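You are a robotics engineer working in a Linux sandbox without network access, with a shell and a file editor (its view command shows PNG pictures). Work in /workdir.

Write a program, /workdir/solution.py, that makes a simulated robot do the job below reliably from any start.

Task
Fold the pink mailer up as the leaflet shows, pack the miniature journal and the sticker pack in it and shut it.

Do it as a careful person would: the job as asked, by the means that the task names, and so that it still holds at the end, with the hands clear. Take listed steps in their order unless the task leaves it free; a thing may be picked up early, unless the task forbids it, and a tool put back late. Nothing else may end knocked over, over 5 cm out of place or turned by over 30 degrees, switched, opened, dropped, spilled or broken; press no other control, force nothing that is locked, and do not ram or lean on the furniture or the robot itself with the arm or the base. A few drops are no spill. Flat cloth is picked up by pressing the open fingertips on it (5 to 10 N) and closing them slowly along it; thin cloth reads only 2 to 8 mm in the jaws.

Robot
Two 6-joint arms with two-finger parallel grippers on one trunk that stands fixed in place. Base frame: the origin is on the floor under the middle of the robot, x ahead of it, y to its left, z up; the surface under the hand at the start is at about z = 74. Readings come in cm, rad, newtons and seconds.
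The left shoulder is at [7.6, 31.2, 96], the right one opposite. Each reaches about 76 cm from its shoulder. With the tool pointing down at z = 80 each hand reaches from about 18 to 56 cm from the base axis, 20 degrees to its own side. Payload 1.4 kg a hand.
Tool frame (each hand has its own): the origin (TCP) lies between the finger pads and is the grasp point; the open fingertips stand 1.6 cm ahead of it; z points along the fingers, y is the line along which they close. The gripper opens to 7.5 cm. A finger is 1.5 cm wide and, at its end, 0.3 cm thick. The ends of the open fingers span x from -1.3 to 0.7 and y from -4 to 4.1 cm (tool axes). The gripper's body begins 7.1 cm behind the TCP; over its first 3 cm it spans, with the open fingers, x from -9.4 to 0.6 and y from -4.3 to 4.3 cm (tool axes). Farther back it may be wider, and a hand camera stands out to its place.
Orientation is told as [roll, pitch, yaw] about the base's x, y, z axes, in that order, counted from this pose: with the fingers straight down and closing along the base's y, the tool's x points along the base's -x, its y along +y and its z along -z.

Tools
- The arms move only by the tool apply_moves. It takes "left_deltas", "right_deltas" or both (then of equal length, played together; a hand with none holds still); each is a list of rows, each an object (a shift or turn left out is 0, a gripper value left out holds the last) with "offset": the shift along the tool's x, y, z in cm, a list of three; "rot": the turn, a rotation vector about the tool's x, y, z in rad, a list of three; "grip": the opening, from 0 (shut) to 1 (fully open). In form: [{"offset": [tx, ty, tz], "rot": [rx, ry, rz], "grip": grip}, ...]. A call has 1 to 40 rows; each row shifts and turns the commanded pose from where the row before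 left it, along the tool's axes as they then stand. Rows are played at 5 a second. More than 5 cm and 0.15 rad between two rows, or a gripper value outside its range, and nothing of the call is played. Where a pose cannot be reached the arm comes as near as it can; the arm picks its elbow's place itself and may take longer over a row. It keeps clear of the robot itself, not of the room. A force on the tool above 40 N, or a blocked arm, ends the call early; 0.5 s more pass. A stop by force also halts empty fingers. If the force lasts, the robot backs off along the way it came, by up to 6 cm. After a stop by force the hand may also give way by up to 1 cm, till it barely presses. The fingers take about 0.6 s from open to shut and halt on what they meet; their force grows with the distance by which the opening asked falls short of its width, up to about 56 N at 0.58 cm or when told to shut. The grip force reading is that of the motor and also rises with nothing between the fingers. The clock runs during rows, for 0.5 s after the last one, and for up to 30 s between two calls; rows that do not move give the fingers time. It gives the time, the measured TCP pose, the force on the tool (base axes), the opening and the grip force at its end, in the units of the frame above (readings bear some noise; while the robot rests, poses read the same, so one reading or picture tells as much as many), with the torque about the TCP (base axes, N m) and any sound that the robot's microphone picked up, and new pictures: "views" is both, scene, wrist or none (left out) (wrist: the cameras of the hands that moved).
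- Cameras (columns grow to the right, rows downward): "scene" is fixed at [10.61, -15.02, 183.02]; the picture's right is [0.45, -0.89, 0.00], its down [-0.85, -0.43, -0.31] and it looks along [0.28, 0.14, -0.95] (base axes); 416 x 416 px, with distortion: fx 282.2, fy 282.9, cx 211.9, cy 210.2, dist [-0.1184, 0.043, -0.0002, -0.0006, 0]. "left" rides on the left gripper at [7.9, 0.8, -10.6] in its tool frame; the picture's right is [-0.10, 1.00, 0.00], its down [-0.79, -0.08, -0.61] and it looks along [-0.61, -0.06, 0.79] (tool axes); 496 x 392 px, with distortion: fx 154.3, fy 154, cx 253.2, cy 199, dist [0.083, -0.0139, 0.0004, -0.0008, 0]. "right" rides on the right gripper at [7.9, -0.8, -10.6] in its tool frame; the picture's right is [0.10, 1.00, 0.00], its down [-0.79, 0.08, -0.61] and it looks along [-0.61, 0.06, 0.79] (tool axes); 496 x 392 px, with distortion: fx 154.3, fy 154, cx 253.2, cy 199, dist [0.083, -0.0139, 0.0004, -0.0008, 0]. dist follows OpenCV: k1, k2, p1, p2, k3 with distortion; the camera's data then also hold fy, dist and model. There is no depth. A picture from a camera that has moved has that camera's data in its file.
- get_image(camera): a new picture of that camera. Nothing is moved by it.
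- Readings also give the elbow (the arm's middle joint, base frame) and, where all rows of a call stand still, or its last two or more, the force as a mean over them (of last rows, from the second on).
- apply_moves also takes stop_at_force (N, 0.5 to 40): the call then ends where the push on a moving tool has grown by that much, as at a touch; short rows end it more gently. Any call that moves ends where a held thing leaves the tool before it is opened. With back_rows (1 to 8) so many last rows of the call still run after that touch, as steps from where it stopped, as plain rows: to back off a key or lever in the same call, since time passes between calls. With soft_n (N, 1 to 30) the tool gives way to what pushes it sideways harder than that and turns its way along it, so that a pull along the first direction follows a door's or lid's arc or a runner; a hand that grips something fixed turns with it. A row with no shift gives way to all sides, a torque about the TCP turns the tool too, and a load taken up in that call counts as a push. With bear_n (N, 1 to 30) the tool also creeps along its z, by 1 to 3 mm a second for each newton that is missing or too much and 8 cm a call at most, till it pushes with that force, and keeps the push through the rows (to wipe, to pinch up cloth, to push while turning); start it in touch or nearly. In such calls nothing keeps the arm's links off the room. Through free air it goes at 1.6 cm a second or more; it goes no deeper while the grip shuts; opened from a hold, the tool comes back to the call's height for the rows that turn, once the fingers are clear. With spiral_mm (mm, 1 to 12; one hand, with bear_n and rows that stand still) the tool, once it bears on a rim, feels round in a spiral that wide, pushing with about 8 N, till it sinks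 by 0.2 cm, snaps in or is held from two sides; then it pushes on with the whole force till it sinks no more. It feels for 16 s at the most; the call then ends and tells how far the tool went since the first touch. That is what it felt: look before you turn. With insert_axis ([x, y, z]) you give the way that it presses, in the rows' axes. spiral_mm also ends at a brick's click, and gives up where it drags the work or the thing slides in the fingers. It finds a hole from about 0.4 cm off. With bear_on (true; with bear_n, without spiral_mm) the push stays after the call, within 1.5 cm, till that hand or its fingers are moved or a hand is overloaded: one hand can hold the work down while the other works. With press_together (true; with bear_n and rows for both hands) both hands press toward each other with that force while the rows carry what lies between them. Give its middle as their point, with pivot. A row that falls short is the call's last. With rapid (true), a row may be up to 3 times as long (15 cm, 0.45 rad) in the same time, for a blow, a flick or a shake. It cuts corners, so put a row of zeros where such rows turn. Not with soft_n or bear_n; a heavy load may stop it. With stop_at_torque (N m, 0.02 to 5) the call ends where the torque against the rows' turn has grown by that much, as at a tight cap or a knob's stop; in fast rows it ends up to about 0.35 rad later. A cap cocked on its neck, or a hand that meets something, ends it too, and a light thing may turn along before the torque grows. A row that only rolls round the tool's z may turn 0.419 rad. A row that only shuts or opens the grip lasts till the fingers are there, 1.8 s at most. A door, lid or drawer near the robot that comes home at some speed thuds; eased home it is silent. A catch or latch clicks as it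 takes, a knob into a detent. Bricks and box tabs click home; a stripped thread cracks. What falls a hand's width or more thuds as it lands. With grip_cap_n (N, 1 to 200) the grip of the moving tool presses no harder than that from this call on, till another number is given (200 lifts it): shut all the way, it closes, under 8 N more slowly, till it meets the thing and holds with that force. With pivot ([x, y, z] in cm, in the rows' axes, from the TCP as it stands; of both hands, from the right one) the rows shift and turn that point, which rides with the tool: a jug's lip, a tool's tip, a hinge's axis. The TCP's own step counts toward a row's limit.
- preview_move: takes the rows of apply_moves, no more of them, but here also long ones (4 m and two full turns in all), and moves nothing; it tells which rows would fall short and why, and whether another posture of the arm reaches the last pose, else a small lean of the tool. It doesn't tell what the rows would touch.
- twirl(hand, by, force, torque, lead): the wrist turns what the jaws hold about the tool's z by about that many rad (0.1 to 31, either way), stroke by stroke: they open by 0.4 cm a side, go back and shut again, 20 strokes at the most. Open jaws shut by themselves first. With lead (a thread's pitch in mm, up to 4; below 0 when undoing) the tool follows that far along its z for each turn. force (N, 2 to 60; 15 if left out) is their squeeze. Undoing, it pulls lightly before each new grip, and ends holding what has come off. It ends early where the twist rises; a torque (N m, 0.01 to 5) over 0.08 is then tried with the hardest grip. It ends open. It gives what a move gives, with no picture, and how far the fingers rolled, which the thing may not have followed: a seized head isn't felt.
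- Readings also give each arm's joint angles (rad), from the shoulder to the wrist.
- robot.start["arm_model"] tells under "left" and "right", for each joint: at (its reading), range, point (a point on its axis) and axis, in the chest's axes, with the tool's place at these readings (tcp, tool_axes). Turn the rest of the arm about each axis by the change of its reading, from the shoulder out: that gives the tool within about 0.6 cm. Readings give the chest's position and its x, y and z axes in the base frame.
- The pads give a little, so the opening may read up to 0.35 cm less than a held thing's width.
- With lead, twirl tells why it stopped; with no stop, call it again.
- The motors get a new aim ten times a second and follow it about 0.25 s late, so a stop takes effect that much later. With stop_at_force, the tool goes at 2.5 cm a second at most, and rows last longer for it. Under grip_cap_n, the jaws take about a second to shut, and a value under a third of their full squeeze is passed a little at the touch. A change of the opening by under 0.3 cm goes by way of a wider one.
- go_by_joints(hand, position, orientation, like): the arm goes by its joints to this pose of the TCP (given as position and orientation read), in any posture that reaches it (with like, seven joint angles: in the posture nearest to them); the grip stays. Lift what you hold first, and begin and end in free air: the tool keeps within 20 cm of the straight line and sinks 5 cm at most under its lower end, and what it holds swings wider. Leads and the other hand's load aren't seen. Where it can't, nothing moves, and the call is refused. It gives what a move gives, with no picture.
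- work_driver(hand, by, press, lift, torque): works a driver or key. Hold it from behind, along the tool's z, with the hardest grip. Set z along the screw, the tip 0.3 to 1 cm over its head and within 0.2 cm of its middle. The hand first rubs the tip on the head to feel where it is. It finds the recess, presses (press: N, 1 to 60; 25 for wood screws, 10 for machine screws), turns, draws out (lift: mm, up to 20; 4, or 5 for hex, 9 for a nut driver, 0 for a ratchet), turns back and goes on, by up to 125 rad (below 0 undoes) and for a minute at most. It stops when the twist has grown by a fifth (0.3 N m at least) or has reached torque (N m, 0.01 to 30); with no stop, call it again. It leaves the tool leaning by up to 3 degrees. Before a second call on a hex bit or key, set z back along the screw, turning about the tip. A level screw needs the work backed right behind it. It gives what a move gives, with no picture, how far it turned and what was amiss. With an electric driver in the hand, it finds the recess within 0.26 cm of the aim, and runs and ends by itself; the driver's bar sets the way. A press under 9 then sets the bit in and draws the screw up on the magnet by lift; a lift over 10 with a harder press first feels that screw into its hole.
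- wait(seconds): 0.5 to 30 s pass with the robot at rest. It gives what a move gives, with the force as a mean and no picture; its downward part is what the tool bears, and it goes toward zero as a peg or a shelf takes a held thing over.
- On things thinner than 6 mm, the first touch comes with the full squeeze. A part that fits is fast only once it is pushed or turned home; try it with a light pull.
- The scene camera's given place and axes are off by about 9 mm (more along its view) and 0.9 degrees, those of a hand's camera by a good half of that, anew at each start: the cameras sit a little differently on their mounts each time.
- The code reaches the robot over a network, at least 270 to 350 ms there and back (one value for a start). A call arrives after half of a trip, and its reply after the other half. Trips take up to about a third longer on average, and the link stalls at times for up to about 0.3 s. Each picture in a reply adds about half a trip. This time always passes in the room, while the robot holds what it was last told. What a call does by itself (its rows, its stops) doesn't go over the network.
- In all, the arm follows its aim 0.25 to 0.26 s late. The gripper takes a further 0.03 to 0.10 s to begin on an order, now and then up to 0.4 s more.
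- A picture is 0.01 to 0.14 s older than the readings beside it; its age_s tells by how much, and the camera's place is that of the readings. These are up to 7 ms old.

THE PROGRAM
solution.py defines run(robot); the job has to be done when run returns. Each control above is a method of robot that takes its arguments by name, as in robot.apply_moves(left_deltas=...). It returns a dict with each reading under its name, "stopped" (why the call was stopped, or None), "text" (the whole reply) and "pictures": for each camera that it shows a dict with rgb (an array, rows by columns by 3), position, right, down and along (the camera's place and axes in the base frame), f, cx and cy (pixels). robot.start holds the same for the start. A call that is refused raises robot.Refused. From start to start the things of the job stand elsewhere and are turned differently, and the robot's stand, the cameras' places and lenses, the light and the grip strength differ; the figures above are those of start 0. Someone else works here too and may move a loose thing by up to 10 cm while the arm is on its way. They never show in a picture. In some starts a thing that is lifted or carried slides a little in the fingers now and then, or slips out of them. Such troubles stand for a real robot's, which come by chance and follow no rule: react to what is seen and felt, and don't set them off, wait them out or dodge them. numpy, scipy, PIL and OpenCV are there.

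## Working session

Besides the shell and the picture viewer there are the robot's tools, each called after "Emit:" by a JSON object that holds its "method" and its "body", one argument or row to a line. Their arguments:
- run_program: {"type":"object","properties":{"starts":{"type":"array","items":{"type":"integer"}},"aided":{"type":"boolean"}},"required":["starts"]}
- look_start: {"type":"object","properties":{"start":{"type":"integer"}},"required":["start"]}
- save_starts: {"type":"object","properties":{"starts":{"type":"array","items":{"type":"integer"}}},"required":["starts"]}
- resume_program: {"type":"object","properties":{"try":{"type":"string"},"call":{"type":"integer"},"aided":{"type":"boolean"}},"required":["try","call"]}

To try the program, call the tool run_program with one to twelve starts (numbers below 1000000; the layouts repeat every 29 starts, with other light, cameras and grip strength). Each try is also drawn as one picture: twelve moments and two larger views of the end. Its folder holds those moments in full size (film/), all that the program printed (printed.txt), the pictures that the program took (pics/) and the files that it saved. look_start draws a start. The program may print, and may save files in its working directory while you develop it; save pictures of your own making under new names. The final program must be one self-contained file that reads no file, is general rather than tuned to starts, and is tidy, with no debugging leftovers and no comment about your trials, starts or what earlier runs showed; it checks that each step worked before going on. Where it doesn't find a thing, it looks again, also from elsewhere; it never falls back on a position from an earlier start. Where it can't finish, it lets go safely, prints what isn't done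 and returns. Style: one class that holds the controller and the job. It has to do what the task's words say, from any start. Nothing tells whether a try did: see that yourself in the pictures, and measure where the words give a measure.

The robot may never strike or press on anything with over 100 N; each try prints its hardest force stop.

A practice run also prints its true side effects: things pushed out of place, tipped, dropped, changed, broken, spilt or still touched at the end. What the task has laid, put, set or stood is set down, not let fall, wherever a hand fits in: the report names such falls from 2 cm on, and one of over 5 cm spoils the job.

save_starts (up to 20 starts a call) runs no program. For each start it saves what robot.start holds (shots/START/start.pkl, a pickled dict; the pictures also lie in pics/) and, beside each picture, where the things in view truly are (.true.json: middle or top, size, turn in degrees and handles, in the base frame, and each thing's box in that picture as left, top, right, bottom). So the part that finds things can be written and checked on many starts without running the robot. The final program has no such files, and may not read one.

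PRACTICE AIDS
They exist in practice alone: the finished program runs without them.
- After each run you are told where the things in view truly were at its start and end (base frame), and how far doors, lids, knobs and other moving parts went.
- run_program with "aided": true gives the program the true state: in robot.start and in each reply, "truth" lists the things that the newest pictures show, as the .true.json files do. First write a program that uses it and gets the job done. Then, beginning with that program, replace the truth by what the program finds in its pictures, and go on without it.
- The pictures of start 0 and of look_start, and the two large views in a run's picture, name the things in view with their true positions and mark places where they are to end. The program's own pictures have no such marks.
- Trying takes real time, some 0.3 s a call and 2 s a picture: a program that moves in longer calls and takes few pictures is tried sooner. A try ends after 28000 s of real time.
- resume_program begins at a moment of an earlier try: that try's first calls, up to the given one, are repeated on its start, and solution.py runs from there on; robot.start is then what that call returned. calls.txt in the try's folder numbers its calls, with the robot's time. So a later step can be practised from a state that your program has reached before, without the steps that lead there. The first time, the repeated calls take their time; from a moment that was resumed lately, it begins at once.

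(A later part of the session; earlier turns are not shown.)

View /workdir/view/a.png

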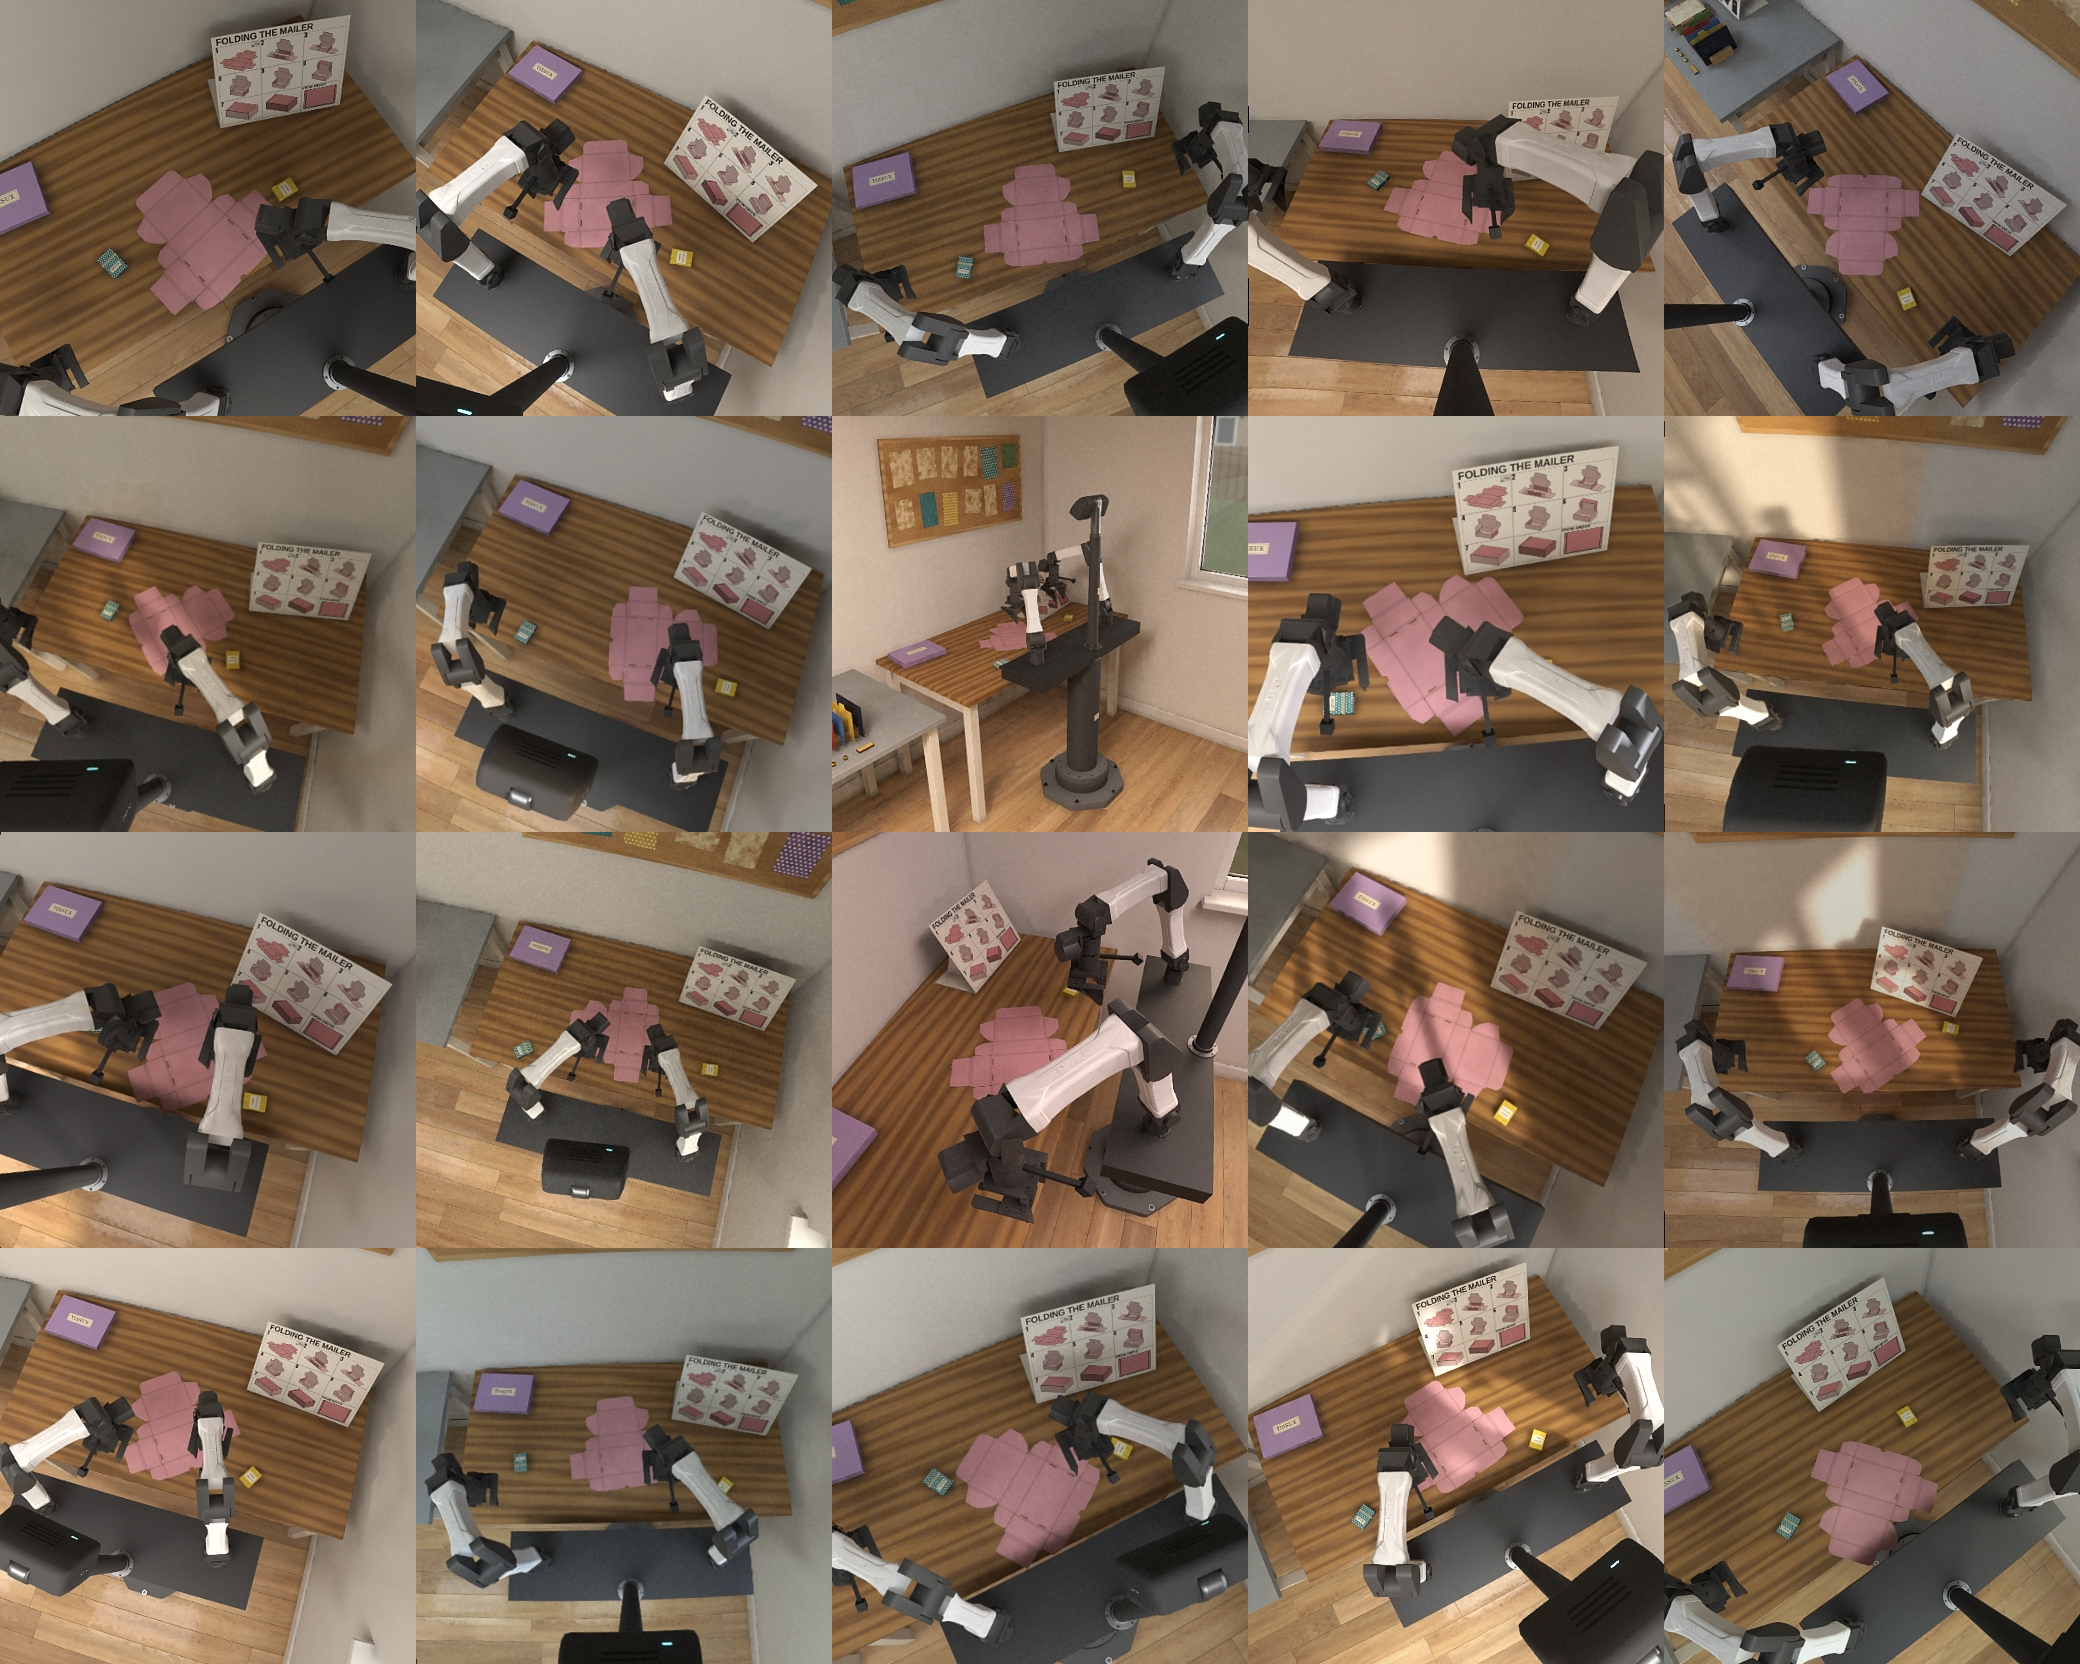

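```bash
cd /workdir; cat > solution.py <<'E'
import numpy as np, os, time, pickle
from scipy.spatial.transform import Rotation as Rot
np.set_printoptions(precision=3,suppress=True)
R0=np.diag([-1.,1,-1])
def ori(r,p,y): return Rot.from_euler('xyz',[r,p,y]).as_matrix()@R0
def run(robot):
    print(os.getcwd())
    s=robot.start
    cmd={h:(np.array(s[h+'_position']),ori(*s[h+'_orientation'])) for h in ('left','right')}
    def go(h,p,R,views='none',grip=None,**k):
        p0,Ra=cmd[h]; p=np.array(p,float)
        rv=Rot.from_matrix(Ra.T@R).as_rotvec()
        n=int(max(1,np.ceil(np.linalg.norm(p-p0)/3),np.ceil(np.linalg.norm(rv)/.12)))
        rows=[]
        for i in range(n):
            Ri=Ra@Rot.from_rotvec(rv*i/n).as_matrix()
            rows.append(dict(offset=(Ri.T@(p-p0)/n).tolist(),rot=(rv/n).tolist()))
            if grip is not None: rows[-1]['grip']=grip
        t=time.time()
        r=robot.apply_moves(**{h+'_deltas':rows},views=views,**k)
        cmd[h]=(p,R)
        print(h,p,'err',np.array(r[h+'_position'])-p,Rot.from_matrix(ori(*r[h+'_orientation'])@R.T).as_rotvec(),r[h+'_contact_force'],r['stopped'],r['time'],round(time.time()-t,2))
        return r
    print(s.keys()); print(s.get('truth'))
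    r=go('right',[45,-29,98],ori(0,-0.5,-0.19),'wrist')
    print(r['text']); print(r.keys()); print(r.get('truth'))
    r=go('right',[55,-31,102],ori(0,-0.9,-0.19),'wrist')
    r=go('right',[62,-22,104],ori(0,-1.0,-0.19),'wrist')
    r=go('right',[61,-33,104],ori(0,-1.0,-0.19),'wrist')
    r=go('right',[59,-44,104],ori(0,-1.0,-0.19),'wrist')
    r=go('right',[58,-44,94],ori(0,-1.0,-0.19),'wrist')
    r=go('right',[60,-33,94],ori(0,-1.0,-0.19),'wrist')
    r=go('right',[62,-22,94],ori(0,-1.0,-0.19),'wrist')
    r=go('right',[45,-20,95],ori(0,0,0),'none')
    print(r.keys(), r.get('truth'))
    r=go('right',[50,5,90],ori(0,0.3,0),'wrist')
    r=go('right',[40,5,82],ori(0,0,0),'wrist',grip=0)
    for i in range(4): r=go('right',[40,5,82],ori(0,0,0))
    for i in range(8): r=go('right',[40+.2*i,5,82],ori(0,0,0))
    for i in range(8): r=go('right',[41.4-.2*i,5,82],ori(0,0,0))
    for i in range(8): r=go('right',[40,5+.2*i,82],ori(0,0,0))
    for i in range(8): r=go('right',[40,6.4-.2*i,82],ori(0,0,0))
    for i in range(8): r=go('right',[40,5,82+.2*i],ori(0,0,0))
    for i in range(22): r=go('right',[40,5,83-.5*i],ori(0,0,0))
    print(r['text'])
    r=go('right',[40,-10,90],ori(0,0,0))
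    r=go('left',[40,12,90],ori(0,-.6,-1.57),'both')
    r=go('right',[40,-10,90],ori(0,0,1.57),grip=1)
    robot.get_image(camera='left')
    print(robot.preview_move(right_deltas=[dict(offset=[-40,0,0])]))
E
```

```text
(no output)
```

Emit:
{"method": "run_program", "body": {
  "starts": [14],
  "aided": true
}}

```text
start 14: the program ran to its end; ended at 103 s after 82 calls; force stops 0; side effects: none; picture: runs/004_start14/film.png
truly, at the start (base frame, cm): pink mailer middle [37.7, 7.0, 74.1], turned -105.0 degrees; miniature journal middle [35.8, 38.8, 74.9], turned 61.0 degrees; pink mailer inside top [38.1, 6.9, 74.3], turned -105.0 degrees; sticker pack middle [45.1, -34.1, 74.8], turned -111.0 degrees; pink mailer left inner wall middle [42.9, 25.6, 74.1], turned to 0.0 degrees (shut 90.0, open 0.0); leaflet middle [72.3, -34.8, 87.3], turned -101.0 degrees; pink mailer left front ear middle [32.5, 21.0, 74.1], turned to -0.0 degrees (shut 90.0, open 0.0); pink mailer left wall top middle [42.0, 22.5, 74.1], turned to 0.0 degrees (shut 90.0, open 0.0); pink mailer right inner wall middle [32.6, -11.6, 74.1], turned to 0.0 degrees (shut 90.0, open 0.0); pink mailer left outer wall middle [41.1, 19.3, 74.1], turned to -0.0 degrees (shut 90.0, open 0.0)
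truly, at the end (base frame, cm): pink mailer middle [37.7, 7.0, 74.1], turned -105.0 degrees; miniature journal middle [35.8, 38.8, 74.9], turned 61.0 degrees; pink mailer inside top [38.1, 6.9, 74.3], turned -105.0 degrees; sticker pack middle [45.1, -34.1, 74.8], turned -111.0 degrees; pink mailer left outer wall middle [41.1, 19.3, 74.1], turned to -0.0 degrees (shut 90.0, open 0.0); pink mailer left front ear middle [32.5, 21.0, 74.1], turned to -0.0 degrees (shut 90.0, open 0.0); pink mailer left back ear middle [49.4, 16.3, 74.1], turned to 0.0 degrees (shut 90.0, open 0.0); pink mailer front wall middle [29.2, 9.3, 74.1], turned to 0.0 degrees (shut 90.0, open 0.0); pink mailer back wall middle [46.3, 4.6, 74.1], turned to -0.0 degrees (shut 90.0, open 0.0); pink mailer left lid wing middle [57.6, 12.8, 74.1], turned to 0.0 degrees (shut 90.0, open 0.0); pink mailer lid middle [54.6, 2.3, 74.1], turned to -0.0 degrees (shut 90.0, open 0.0); pink mailer right outer wall middle [34.3, -5.4, 74.1], turned to -0.0 degrees (shut 90.0, open 0.0); pink mailer right front ear middle [26.1, -2.4, 74.1], turned to -0.0 degrees (shut 90.0, open 0.0); pink mailer right back ear middle [42.9, -7.0, 74.1], turned to 0.0 degrees (shut 90.0, open 0.0); pink mailer right inner wall middle [32.6, -11.6, 74.1], turned to 0.0 degrees (shut 90.0, open 0.0); pink mailer right wall top middle [33.5, -8.5, 74.1], turned to 0.0 degrees (shut 90.0, open 0.0)
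truly, parts that move: pink mailer left inner wall turns from 90 (shut) to 0 (open) degrees: 0 at the start, 0 to 0 on the way, 0 at the end; pink mailer left front ear turns from 90 (shut) to 0 (open) degrees: -0 at the start, -0 to -0 on the way, -0 at the end; pink mailer left wall top turns from 90 (shut) to 0 (open) degrees: 0 at the start, 0 to 0 on the way, 0 at the end; pink mailer right inner wall turns from 90 (shut) to 0 (open) degrees: 0 at the start, 0 to 0 on the way, 0 at the end; pink mailer left outer wall turns from 90 (shut) to 0 (open) degrees: -0 at the start, -0 to -0 on the way, -0 at the end; pink mailer right lid wing turns from 90 (shut) to 0 (open) degrees: 0 at the start, 0 to 0 on the way, 0 at the end; pink mailer right back ear turns from 90 (shut) to 0 (open) degrees: 0 at the start, 0 to 0 on the way, 0 at the end; pink mailer right wall top turns from 90 (shut) to 0 (open) degrees: 0 at the start, 0 to 0 on the way, 0 at the end
tre': [45.1, -34.1, 74.8], 'size': [5.0, 7.0, 1.6], 'yaw': -111.0, 'tilt': 0, 'foot_top_z': [74.0, 75.6]}, {'name': 'pink mailer left outer wall', 'centre': [41.1, 19.3, 74.1], 'moves': 'turns', 'axis': [0.96, -0.27, 0.0], 'pivot': [40.3, 16.5, 74.1], 'now': -0.0, 'shut_open': [90.0, 0.0]}, {'name': 'pink mailer left wall top', 'centre': [42.0, 22.5, 74.1], 'moves': 'turns', 'axis': [0.96, -0.27, 0.0], 'pivot': [41.9, 22.1, 74.1], 'now': 0.0, 'shut_open': [90.0, 0.0]}, {'name': 'pink mailer left front ear', 'centre': [32.5, 21.0, 74.1], 'handles': [[33.5, 22.9, 74.1]], 'moves': 'turns', 'axis': [0.96, -0.27, 0.0], 'pivot': [31.6, 18.5, 74.1], 'now': -0.0, 'shut_open': [90.0, 0.0]}, {'name': 'pink mailer left back ear', 'centre': [49.4, 16.3, 74.1], 'handles': [[49.5, 18.5, 74.1]], 'moves': 'turns', 'axis': [0.96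, -0.27, 0.0], 'pivot': [48.9, 13.8, 74.1], 'now': 0.0, 'shut_open': [90.0, 0.0]}, {'name': 'pink mailer front wall', 'centre': [29.2, 9.3, 74.1], 'moves': 'turns', 'axis': [0.27, 0.96, 0.0], 'pivot': [32.0, 8.6, 74.1], 'now': 0.0, 'shut_open': [90.0, 0.0]}, {'name': 'pink mailer back wall', 'centre': [46.3, 4.6, 74.1], 'moves': 'turns', 'axis': [-0.27, -0.96, 0.0], 'pivot': [43.4, 5.4, 74.1], 'now': -0.0, 'shut_open': [90.0, 0.0]}, {'name': 'pink mailer left inner wall', 'centre': [42.9, 25.6, 74.1], 'handles': [[43.4, 27.7, 74.1]], 'moves': 'turns', 'axis': [0.96, -0.27, 0.0], 'pivot': [42.1, 22.8, 74.1], 'now': 0.0, 'shut_open': [90.0, 0.0]}, {'name': 'pink mailer left lid wing', 'centre': [57.6, 12.8, 74.1], 'handles': [[59.4, 14.4, 74.1]], 'moves': 'turns', 'axis': [0.96, -0.27, 0.0], 'pivot': [56.8, 10.8, 74.1], 'now': 0.0, 'shut_open': [90.0, 0.0]}, {'name': 'pink mailer lid', 'centre': [54.6, 2.3, 74.1], 'moves': 'turns', 'axis': [-0.27, -0.96, 0.0], 'pivot': [49.1, 3.9, 74.1], 'now': -0.0, 'shut_open': [90.0, 0.0]}, {'name': 'pink mailer right outer wall', 'centre': [34.3, -5.4, 74.1], 'moves': 'turns', 'axis': [-0.96, 0.27, 0.0], 'pivot': [35.1, -2.5, 74.1], 'now': -0.0, 'shut_open': [90.0, 0.0]}, {'name': 'pink mailer right front ear', 'centre': [26.1, -2.4, 74.1], 'handles': [[25.9, -4.5, 74.1]], 'moves': 'turns', 'axis': [-0.96, 0.27, 0.0], 'pivot': [26.6, 0.2, 74.1], 'now': -0.0, 'shut_open': [90.0, 0.0]}, {'name': 'pink mailer right back ear', 'centre': [42.9, -7.0, 74.1], 'handles': [[42.0, -8.9, 74.1]], 'moves': 'turns', 'axis': [-0.96, 0.27, 0.0], 'pivot': [43.8, -4.5, 74.1], 'now': 0.0, 'shut_open': [90.0, 0.0]}], 'pictures': {}}
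```

```bash
cd /workdir; ls runs/004_start14 runs/004_start14/*/; cut -c1-420 runs/004_start14/printed.txt; head -5 runs/004_start14/calls.txt | cut -c1-300
```

```text
runs/004_start14:
calls.txt
film
film.png
pics
printed.txt
solution.py

runs/004_start14/film/:
00_0s.png
01_12s.png
02_18s.png
03_29s.png
04_40s.png
05_50s.png
06_55s.png
07_66s.png
08_77s.png
09_87s.png
10_94s.png
11_103s.png

runs/004_start14/pics/:
000_left.json
000_left.png
000_right.json
000_right.png
000_scene.json
000_scene.png
001_right.json
001_right.png
002_right.json
002_right.png
003_right.json
003_right.png
005_right.json
005_right.png
006_right.json
006_right.png
007_right.json
007_right.png
009_right.json
009_right.png
010_right.json
010_right.png
013_right.json
013_right.png
014_right.json
014_right.png
096_left.json
096_left.png
096_scene.json
096_scene.png
098_left.json
098_left.png
/workdir/runs/004_start14
dict_keys(['stopped', 'text', 'time', 'left_position', 'left_orientation', 'left_contact_force', 'left_torque', 'left_width', 'left_finger_force', 'left_joint angles', 'left_elbow', 'right_position', 'right_orientation', 'right_contact_force', 'right_torque', 'right_width', 'right_finger_force', 'right_joint angles', 'right_elbow', 'chest position', 'chest axes', 'truth', 'pictures', 'arm_model'])
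[{'name': 'pink mailer', 'centre': [37.7, 7.0, 74.1], 'size': [19.6, 11.8, 0.3], 'yaw': -105.0, 'tilt': 0, 'foot_top_z': [74.0, 74.3]}, {'name': 'miniature journal', 'centre': [35.8, 38.8, 74.9], 'size': [5.4, 7.8, 1.8], 'yaw': 61.0, 'tilt': 0, 'foot_top_z': [74.0, 75.8]}, {'name': 'pink mailer inside', 'top': [38.1, 6.9, 74.3], 'size': [15.2, 9.1], 'yaw': -105.0}, {'name': 'sticker pack', 'centre': [45.1, -34.1, 74.
right [ 45. -29.  98.] err [-0.2   0.24 -0.57] [0.005 0.036 0.028] [6.5, 0.3, 3.0] None 2.4 1.36
time: 2.4
left_position: [29.39, 55.81, 95.12]
left_orientation: [0.016, -0.004, 0.016]
left_contact_force: [-0.1, 0.0, 0.3]
left_torque: [0.0, -0.04, 0.02]
left_width: 7.5
left_finger_force: 0.0
left_joint angles: [-0.745, 0.408, 0.0, 1.447, 1.274, 1.58, -0.73]
left_elbow: [15.2, 38.49, 120.21]
right_position: [44.8, -28.76, 97.43]
right_orientation: [-0.002, -0.464, -0.161]
right_contact_force: [6.5, 0.3, 3.0]
right_torque: [0.07, 0.15, 0.13]
right_width: 7.5
right_finger_force: 0.1
right_joint angles: [0.051, 0.188, 0.0, 1.663, 0.836, 1.667, 0.19]
right_elbow: [12.91, -29.6, 121.9]
right joints allow a turn about the tool's z of: [1.92, -2.269]
chest position: [0.0, -0.01, 96.01]
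chest axes: [[1.0, 0.0, 0.0], [0.0, 1.0, 0.0], [0.0, 0.0, 1.0]]
dict_keys(['stopped', 'text', 'time', 'left_position', 'left_orientation', 'left_contact_force', 'left_torque', 'left_width', 'left_finger_force', 'left_joint angles', 'left_elbow', 'right_position', 'right_orientation', 'right_contact_force', 'right_torque', 'right_width', 'right_finger_force', 'right_joint angles', 'right_elbow', "right joints allow a turn about the tool's z of", 'chest position', 'chest axes', 'tr
[{'name': 'pink mailer', 'centre': [37.7, 7.0, 74.1], 'size': [19.6, 11.8, 0.3], 'yaw': -105.0, 'tilt': 0, 'foot_top_z': [74.0, 74.3]}, {'name': 'miniature journal', 'centre': [35.8, 38.8, 74.9], 'size': [5.4, 7.8, 1.8], 'yaw': 61.0, 'tilt': 0, 'foot_top_z': [74.0, 75.8]}, {'name': 'pink mailer inside', 'top': [38.1, 6.9, 74.3], 'size': [15.2, 9.1], 'yaw': -105.0}, {'name': 'sticker pack', 'centre': [45.1, -34.1, 74.
right [ 55. -31. 102.] err [-1.34  0.72 -0.47] [0.021 0.042 0.006] [-6.6, -0.1, -2.4] None 4.2 1.05
right [ 62. -22. 104.] err [-0.04  0.19  0.36] [ 0.005 -0.015  0.026] [-8.9, -2.3, -5.2] None 6.1 1.02
right [ 61. -33. 104.] err [ 0.28 -0.03 -1.2 ] [-0.     0.029 -0.032] [10.4, 0.2, 3.3] None 7.9 1.06
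right [ 59. -44. 104.] err [ 0.07 -0.32 -1.3 ] [ 0.007  0.034 -0.037] [7.0, -2.5, 1.2] None 9.7 1.05
right [ 58. -44.  94.] err [-0.45  0.11  0.47] [ 0.006  0.018 -0.019] [1.9, 0.2, 3.7] None 11.6 1.04
right [ 60. -33.  94.] err [-0.29  0.13  0.87] [-0.002 -0.011  0.031] [-5.7, 0.7, 1.2] None 13.4 1.12
right [ 62. -22.  94.] err [0.1  0.06 0.93] [ 0.005 -0.024  0.029] [-9.6, -2.5, -1.6] None 15.2 1.04
right [ 45. -20.  95.] err [ 0.21 -0.38  0.43] [-0.012 -0.03  -0.019] [-12.8, -3.9, -4.9] None 18.1 1.14
dict_keys(['stopped', 'text', 'time', 'left_position', 'left_orientation', 'left_contact_force', 'left_torque', 'left_width', 'left_finger_force', 'left_joint angles', 'left_elbow', 'right_position', 'right_orientation', 'right_contact_force', 'right_torque', 'right_width', 'right_finger_force', 'right_joint angles', 'right_elbow', "right joints allow a turn about the tool's z of", 'chest position', 'chest axes', 'tr
right [50.  5. 90.] err [ -4.56 -22.43   4.72] [-0.001 -0.295  0.014] [-12.6, -3.5, -4.6] None 19.4 1.04
right [40.  5. 82.] err [ -3.63 -22.74   1.35] [-0.011 -0.183  0.018] [6.0, 2.1, -1.5] None 21.4 1.16
right [40.  5. 82.] err [ -2.4  -22.33   1.57] [ 0.003 -0.239  0.007] [7.3, 1.2, -0.4] None 22.6 0.43
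right [40.  5. 82.] err [ -2.41 -22.33   1.57] [ 0.003 -0.239  0.007] [7.1, 1.4, 0.4] None 23.7 0.37
right [40.  5. 82.] err [ -2.42 -22.33   1.57] [ 0.003 -0.239  0.007] [7.6, 2.2, -0.1] None 24.7 0.52
right [40.  5. 82.] err [ -2.43 -22.33   1.57] [ 0.003 -0.239  0.007] [7.6, 2.1, -1.3] None 25.8 0.4
right [40.  5. 82.] err [ -2.44 -22.33   1.57] [ 0.003 -0.239  0.007] [7.0, 2.4, -0.5] None 26.8 0.41
right [40.2  5.  82. ] err [ -2.64 -22.34   1.56] [ 0.003 -0.239  0.007] [2.7, 0.5, -2.0] None 27.9 0.42
right [40.4  5.  82. ] err [ -2.82 -22.37   1.56] [ 0.003 -0.239  0.007] [1.3, -0.2, -1.9] None 28.9 0.39
right [40.6  5.  82. ] err [ -3.   -22.42   1.56] [ 0.003 -0.239  0.007] [-1.8, -0.3, -1.5] None 30.1 0.59
right [40.8  5.  82. ] err [ -3.07 -22.38   1.63] [ 0.004 -0.241  0.005] [-4.8, -0.7, -2.3] None 31.1 0.38
right [41.  5. 82.] err [ -2.98 -22.31   1.81] [ 0.005 -0.249  0.005] [-3.9, -1.0, -2.3] None 32.2 0.39
right [41.2  5.  82. ] err [ -2.71 -22.19   2.1 ] [ 0.011 -0.262  0.003] [-4.3, -1.2, -1.2] None 33.2 0.39
right [41.4  5.  82. ] err [ -2.69 -22.09   2.26] [ 0.012 -0.267  0.004] [-6.4, -1.8, -0.7] None 34.3 0.38
right [41.4  5.  82. ] err [ -2.67 -22.09   2.27] [ 0.012 -0.267  0.004] [-5.8, -2.8, -0.4] None 35.4 0.56
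right [41.2  5.  82. ] err [ -2.47 -22.07   2.28] [ 0.012 -0.267  0.004] [-4.0, -0.8, -1.4] None 36.4 0.38
right [41.  5. 82.] err [ -2.27 -22.03   2.28] [ 0.012 -0.269  0.004] [-1.6, -0.8, -0.6] None 37.5 0.38
right [40.8  5.  82. ] err [ -2.08 -22.     2.29] [ 0.012 -0.269  0.006] [1.0, -0.4, 0.1] None 38.5 0.39
right [40.6  5.  82. ] err [ -1.91 -21.97   2.3 ] [ 0.014 -0.269  0.006] [4.2, 1.2, 1.0] None 39.6 0.38
right [40.4  5.  82. ] err [ -1.92 -22.02   2.17] [ 0.012 -0.264  0.006] [4.9, 1.9, 0.2] None 40.6 0.59
right [40.2  5.  82. ] err [ -2.18 -22.19   1.85] [ 0.006 -0.251  0.008] [6.2, 2.3, 0.8] None 41.7 0.39
right [40.  5. 82.] err [ -2.23 -22.26   1.7 ] [ 0.004 -0.244  0.007] [6.1, 2.3, -0.3] None 42.7 0.4
right [40.  5. 82.] err [ -2.24 -22.26   1.7 ] [ 0.004 -0.244  0.007] [6.4, 2.0, -0.3] None 43.8 0.41
right [40.   5.2 82. ] err [ -2.28 -22.33   1.68] [ 0.004 -0.246  0.007] [5.7, 1.5, -0.2] None 44.9 0.43
right [40.   5.4 82. ] err [ -2.35 -22.38   1.69] [ 0.006 -0.246  0.01 ] [4.6, 0.9, -0.3] None 45.9 0.58
right [40.   5.6 82. ] err [ -2.39 -22.36   1.68] [ 0.006 -0.246  0.01 ] [2.8, -0.5, -0.3] None 47.0 0.39
right [40.   5.8 82. ] err [ -2.46 -22.45   1.68] [ 0.006 -0.246  0.01 ] [2.3, 0.2, -1.2] None 48.1 0.44
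right [40.  6. 82.] err [ -2.52 -22.44   1.69] [ 0.006 -0.246  0.01 ] [0.5, -0.8, -0.4] None 49.2 0.39
right [40.   6.2 82. ] err [ -2.59 -22.48   1.67] [ 0.006 -0.248  0.008] [-0.5, -1.8, -0.7] None 50.2 0.39
right [40.   6.4 82. ] err [ -2.68 -22.45   1.69] [ 0.006 -0.248  0.009] [-0.9, -2.3, -0.4] None 51.3 0.59
right [40.   6.4 82. ] err [ -2.68 -22.42   1.7 ] [ 0.006 -0.248  0.009] [-0.5, -1.9, -1.2] None 52.3 0.38
right [40.   6.2 82. ] err [ -2.65 -22.26   1.7 ] [ 0.006 -0.25   0.008] [-0.9, -0.8, -1.2] None 53.4 0.4
right [40.  6. 82.] err [ -2.56 -22.21   1.7 ] [ 0.005 -0.25   0.004] [-0.4, 0.2, -0.7] None 54.4 0.39
right [40.   5.8 82. ] err [ -2.55 -22.04   1.71] [ 0.005 -0.25   0.004] [1.7, 1.2, 0.0] None 55.5 0.39
right [40.   5.6 82. ] err [ -2.55 -21.87   1.73] [ 0.005 -0.25   0.003] [3.0, 2.7, 0.1] None 56.5 0.59
right [40.   5.4 82. ] err [ -2.45 -21.86   1.73] [ 0.005 -0.25  -0.002] [3.3, 3.9, -0.8] None 57.6 0.4
right [40.   5.2 82. ] err [ -2.37 -21.89   1.71] [ 0.002 -0.25  -0.005] [5.1, 3.1, 0.2] None 58.6 0.4
right [40.  5. 82.] err [ -2.3  -21.95   1.73] [ 0.001 -0.25  -0.005] [4.8, 2.5, -0.1] None 59.7 0.38
right [40.  5. 82.] err [ -2.31 -21.96   1.73] [ 0.001 -0.25  -0.005] [5.5, 3.4, -0.8] None 60.7 0.4
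right [40.   5.  82.2] err [ -2.31 -21.96   1.54] [ 0.001 -0.25  -0.005] [5.5, 3.1, -1.1] None 61.8 0.68
right [40.   5.  82.4] err [ -2.32 -21.97   1.35] [ 0.001 -0.25  -0.005] [5.2, 3.1, -1.4] None 62.8 0.6
right [40.   5.  82.6] err [ -2.27 -21.97   1.31] [ 0.003 -0.253 -0.004] [3.9, 3.0, -2.0] None 63.9 0.42
right [40.   5.  82.8] err [ -2.24 -21.91   1.21] [ 0.004 -0.257 -0.004] [4.6, 2.0, -1.6] None 65.0 0.39
right [40.  5. 83.] err [ -2.25 -21.93   1.26] [ 0.006 -0.26  -0.004] [4.1, 1.4, -2.4] None 66.0 0.39
right [40.   5.  83.2] err [ -2.34 -21.97   1.16] [ 0.004 -0.256 -0.004] [4.6, 2.4, -3.3] None 67.1 0.63
right [40.   5.  83.4] err [ -2.4  -22.02   1.2 ] [ 0.006 -0.258 -0.004] [4.7, 2.7, -2.0] None 68.1 0.42
right [40.  5. 83.] err [ -2.41 -22.04   1.58] [ 0.004 -0.258 -0.004] [2.4, 1.0, -1.4] None 69.2 0.4
right [40.   5.  82.5] err [ -2.41 -22.06   2.04] [ 0.004 -0.258 -0.004] [2.7, 2.6, 1.4] None 70.2 0.41
right [40.  5. 82.] err [ -2.14 -21.93   2.53] [ 0.009 -0.268 -0.006] [1.8, 1.4, 2.9] None 71.3 0.42
right [40.   5.  81.5] err [ -1.84 -21.81   3.01] [ 0.015 -0.281 -0.007] [1.3, 1.2, 2.9] None 72.3 0.64
right [40.  5. 81.] err [ -1.75 -21.78   3.  ] [ 0.015 -0.281 -0.007] [-0.3, 0.5, 3.9] None 73.4 0.43
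right [40.   5.  80.5] err [ -1.55 -21.75   2.99] [ 0.015 -0.281 -0.005] [0.8, 2.3, 3.2] None 74.5 0.42
right [40.  5. 80.] err [ -1.4  -21.75   3.03] [ 0.013 -0.281 -0.005] [-0.1, 1.4, 3.2] None 75.5 0.4
right [40.   5.  79.5] err [ -1.23 -21.69   3.05] [ 0.013 -0.283 -0.005] [1.8, 1.3, 3.1] None 76.6 0.68
right [40.  5. 79.] err [ -1.1  -21.76   3.08] [ 0.013 -0.283 -0.005] [-0.4, 0.8, 3.4] None 77.6 0.71
right [40.   5.  78.5] err [ -0.92 -21.8    3.12] [ 0.013 -0.283 -0.005] [0.0, 1.1, 2.8] None 78.7 0.44
right [40.  5. 78.] err [ -0.87 -21.84   3.06] [ 0.009 -0.279 -0.004] [0.9, 1.3, 2.5] None 79.7 0.45
right [40.   5.  77.5] err [ -0.65 -21.77   3.1 ] [ 0.011 -0.285 -0.005] [0.9, 1.7, 3.9] None 80.8 0.45
right [40.  5. 77.] err [ -0.51 -21.89   3.02] [ 0.009 -0.281 -0.006] [0.0, 0.1, 2.7] None 81.8 0.39
right [40.   5.  76.5] err [ -0.44 -21.86   3.01] [ 0.01  -0.279 -0.005] [-0.3, 1.5, 3.3] None 82.8 0.6
right [40.  5. 76.] err [ -0.39 -21.82   2.97] [ 0.008 -0.277 -0.006] [-0.8, 0.8, 2.5] None 83.9 0.43
right [40.   5.  75.5] err [ -0.36 -21.84   2.89] [ 0.006 -0.274 -0.006] [-1.8, -0.2, 2.5] None 85.0 0.4
right [40.  5. 75.] err [ -0.27 -21.84   2.86] [ 0.006 -0.272 -0.006] [-1.8, 0.5, 3.2] None 86.0 0.4
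right [40.   5.  74.5] err [ -0.19 -21.99   2.83] [ 0.004 -0.271 -0.006] [-2.0, -0.2, 2.9] None 87.1 0.4
right [40.  5. 74.] err [ -0.15 -22.02   2.9 ] [ 0.004 -0.269 -0.004] [-2.3, -0.7, 2.1] None 88.1 0.66
right [40.   5.  73.5] err [ -0.08 -22.02   2.93] [ 0.002 -0.269 -0.005] [-3.1, 0.3, 3.0] None 89.2 0.43
right [40.  5. 73.] err [ -0.11 -22.11   2.86] [ 0.001 -0.264 -0.005] [-4.4, -1.0, 3.2] None 90.2 0.41
right [40.   5.  72.5] err [ -0.11 -22.11   3.31] [ 0.001 -0.264 -0.005] [-7.2, -0.6, 6.4] None 91.3 0.41
time: 91.3
left_position: [29.39, 55.81, 95.13]
left_orientation: [0.016, -0.004, 0.016]
left_contact_force: [0.1, 0.0, -0.5]
left_torque: [0.02, 0.03, 0.02]
left_width: 7.5
left_finger_force: 0.1
left_joint angles: [-0.745, 0.408, 0.0, 1.445, 1.274, 1.58, -0.73]
left_elbow: [15.2, 38.49, 120.21]
right_position: [39.89, -17.11, 75.81]
right_orientation: [0.002, -0.264, -0.005]
right_contact_force: [-7.2, -0.6, 6.4]
right_torque: [-0.04, 0.04, -0.12]
right_width: 0.0
right_finger_force: 36.4
right_joint angles: [0.363, 0.583, 0.0, 2.014, 0.297, 1.663, 0.358]
right_elbow: [21.48, -24.11, 118.0]
right joints allow a turn about the tool's z of: [1.745, -2.443]
chest position: [-0.01, -0.01, 96.01]
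chest axes: [[1.0, 0.0, 0.0001], [0.0, 1.0, 0.0], [-0.0001, 0.0, 1.0]]
right [ 40. -10.  90.] err [ -4.11 -22.49   0.74] [-0.013 -0.267 -0.024] [-1.6, 0.4, -2.5] None 93.7 0.93
left [40. 12. 90.] err [-0.65  0.88 -0.14] [0.024 0.018 0.025] [-7.0, 1.6, -0.8] None 97.8 2.59
right [ 40. -10.  90.] err [ -4.39 -22.29   1.52] [ 0.019 -0.248 -0.042] [6.2, -0.6, 1.5] None 101.8 1.44
{'stopped': None, 'text': 'right hand would fall short: row 1 (row 1: the arm would meet the other arm; short by 5.6 cm and 0.0 rad; no clear posture reaches the last pose from here; it does with the tool turned by [0.0, -0.262, 0.0] rad about the base axes)', 'right hand would fall short': 'row 1 (row 1: the arm would meet the other arm; short by 5.6 cm and 0.0 rad; no clear posture reaches the last pose from here; 
1 2.4 s apply_moves
2 4.2 s apply_moves
3 6.1 s apply_moves
4 7.9 s apply_moves
5 9.7 s apply_moves
```

View /workdir/runs/004_start14/film.png

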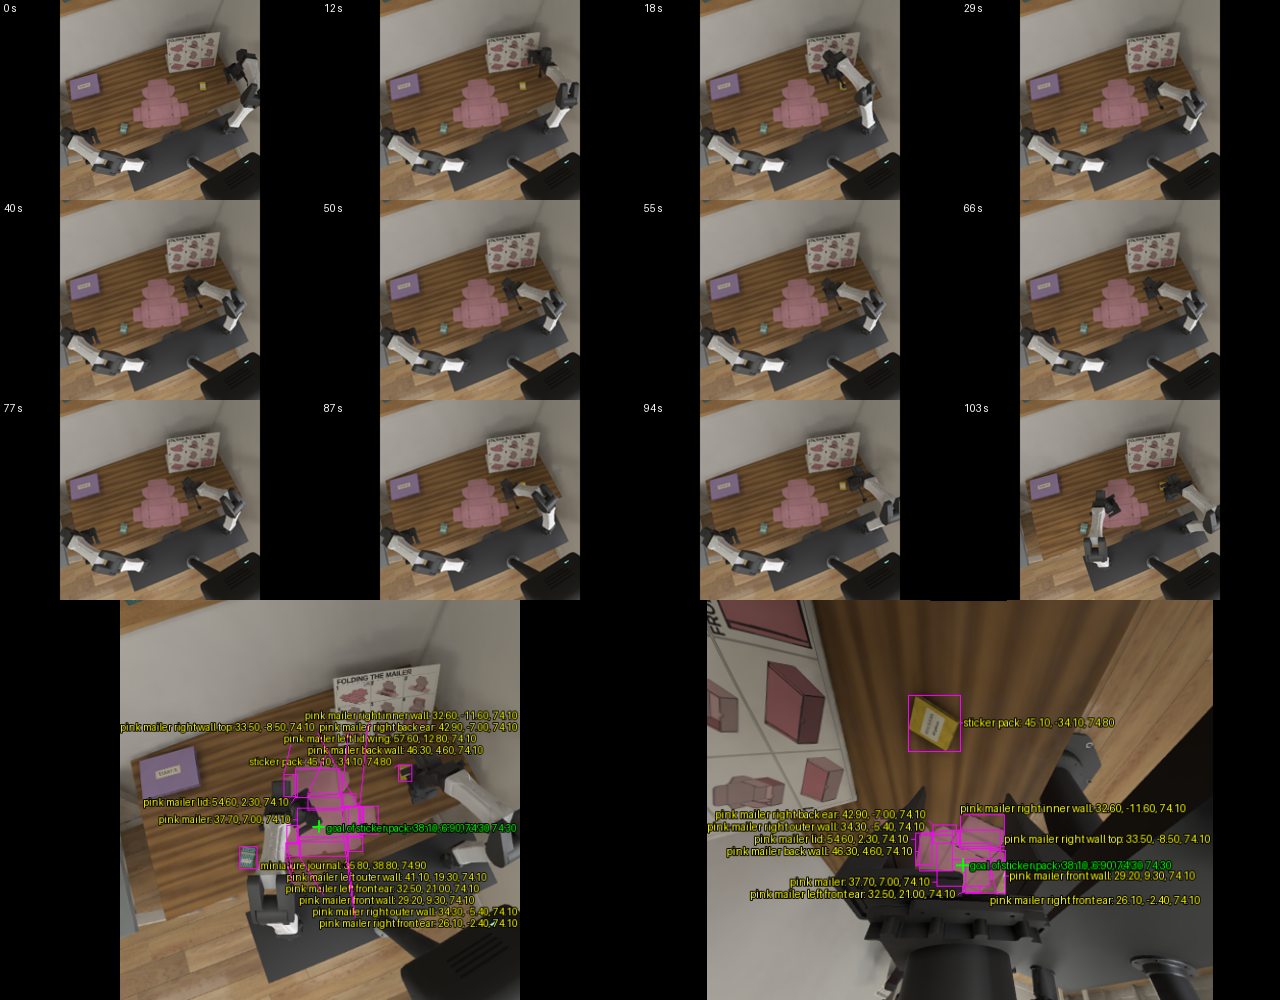

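```bash
cd /workdir; cat > dev/mont.py <<'E'
import sys,cv2,numpy as np
# mont.py out cols scale [-r] files
a=sys.argv[1:]; out=a[0]; cols=int(a[1]); sc=float(a[2]); fs=a[3:]
rot=False
if fs[0]=='-r': rot=True; fs=fs[1:]
ims=[]
for f in fs:
    im=cv2.imread(f)
    if rot and 'scene' not in f: im=cv2.rotate(im,cv2.ROTATE_180)
    im=cv2.resize(im,None,fx=sc,fy=sc,interpolation=cv2.INTER_CUBIC if sc>1 else cv2.INTER_AREA)
    cv2.putText(im,f.split('/')[-1][:-4],(3,13),0,.45,(0,255,255),1,cv2.LINE_AA); ims.append(im)
H=max(i.shape[0] for i in ims);W=max(i.shape[1] for i in ims)
rows=(len(ims)+cols-1)//cols
o=np.zeros((rows*H,cols*W,3),np.uint8)
for k,i in enumerate(ims): o[k//cols*H:k//cols*H+i.shape[0],k%cols*W:k%cols*W+i.shape[1]]=i
cv2.imwrite(out,o)
E
python3 dev/mont.py view/a.png 2 1.7 -r runs/004_start14/pics/00{2,3,5,6}_right.png
```

```text
(no output)
```

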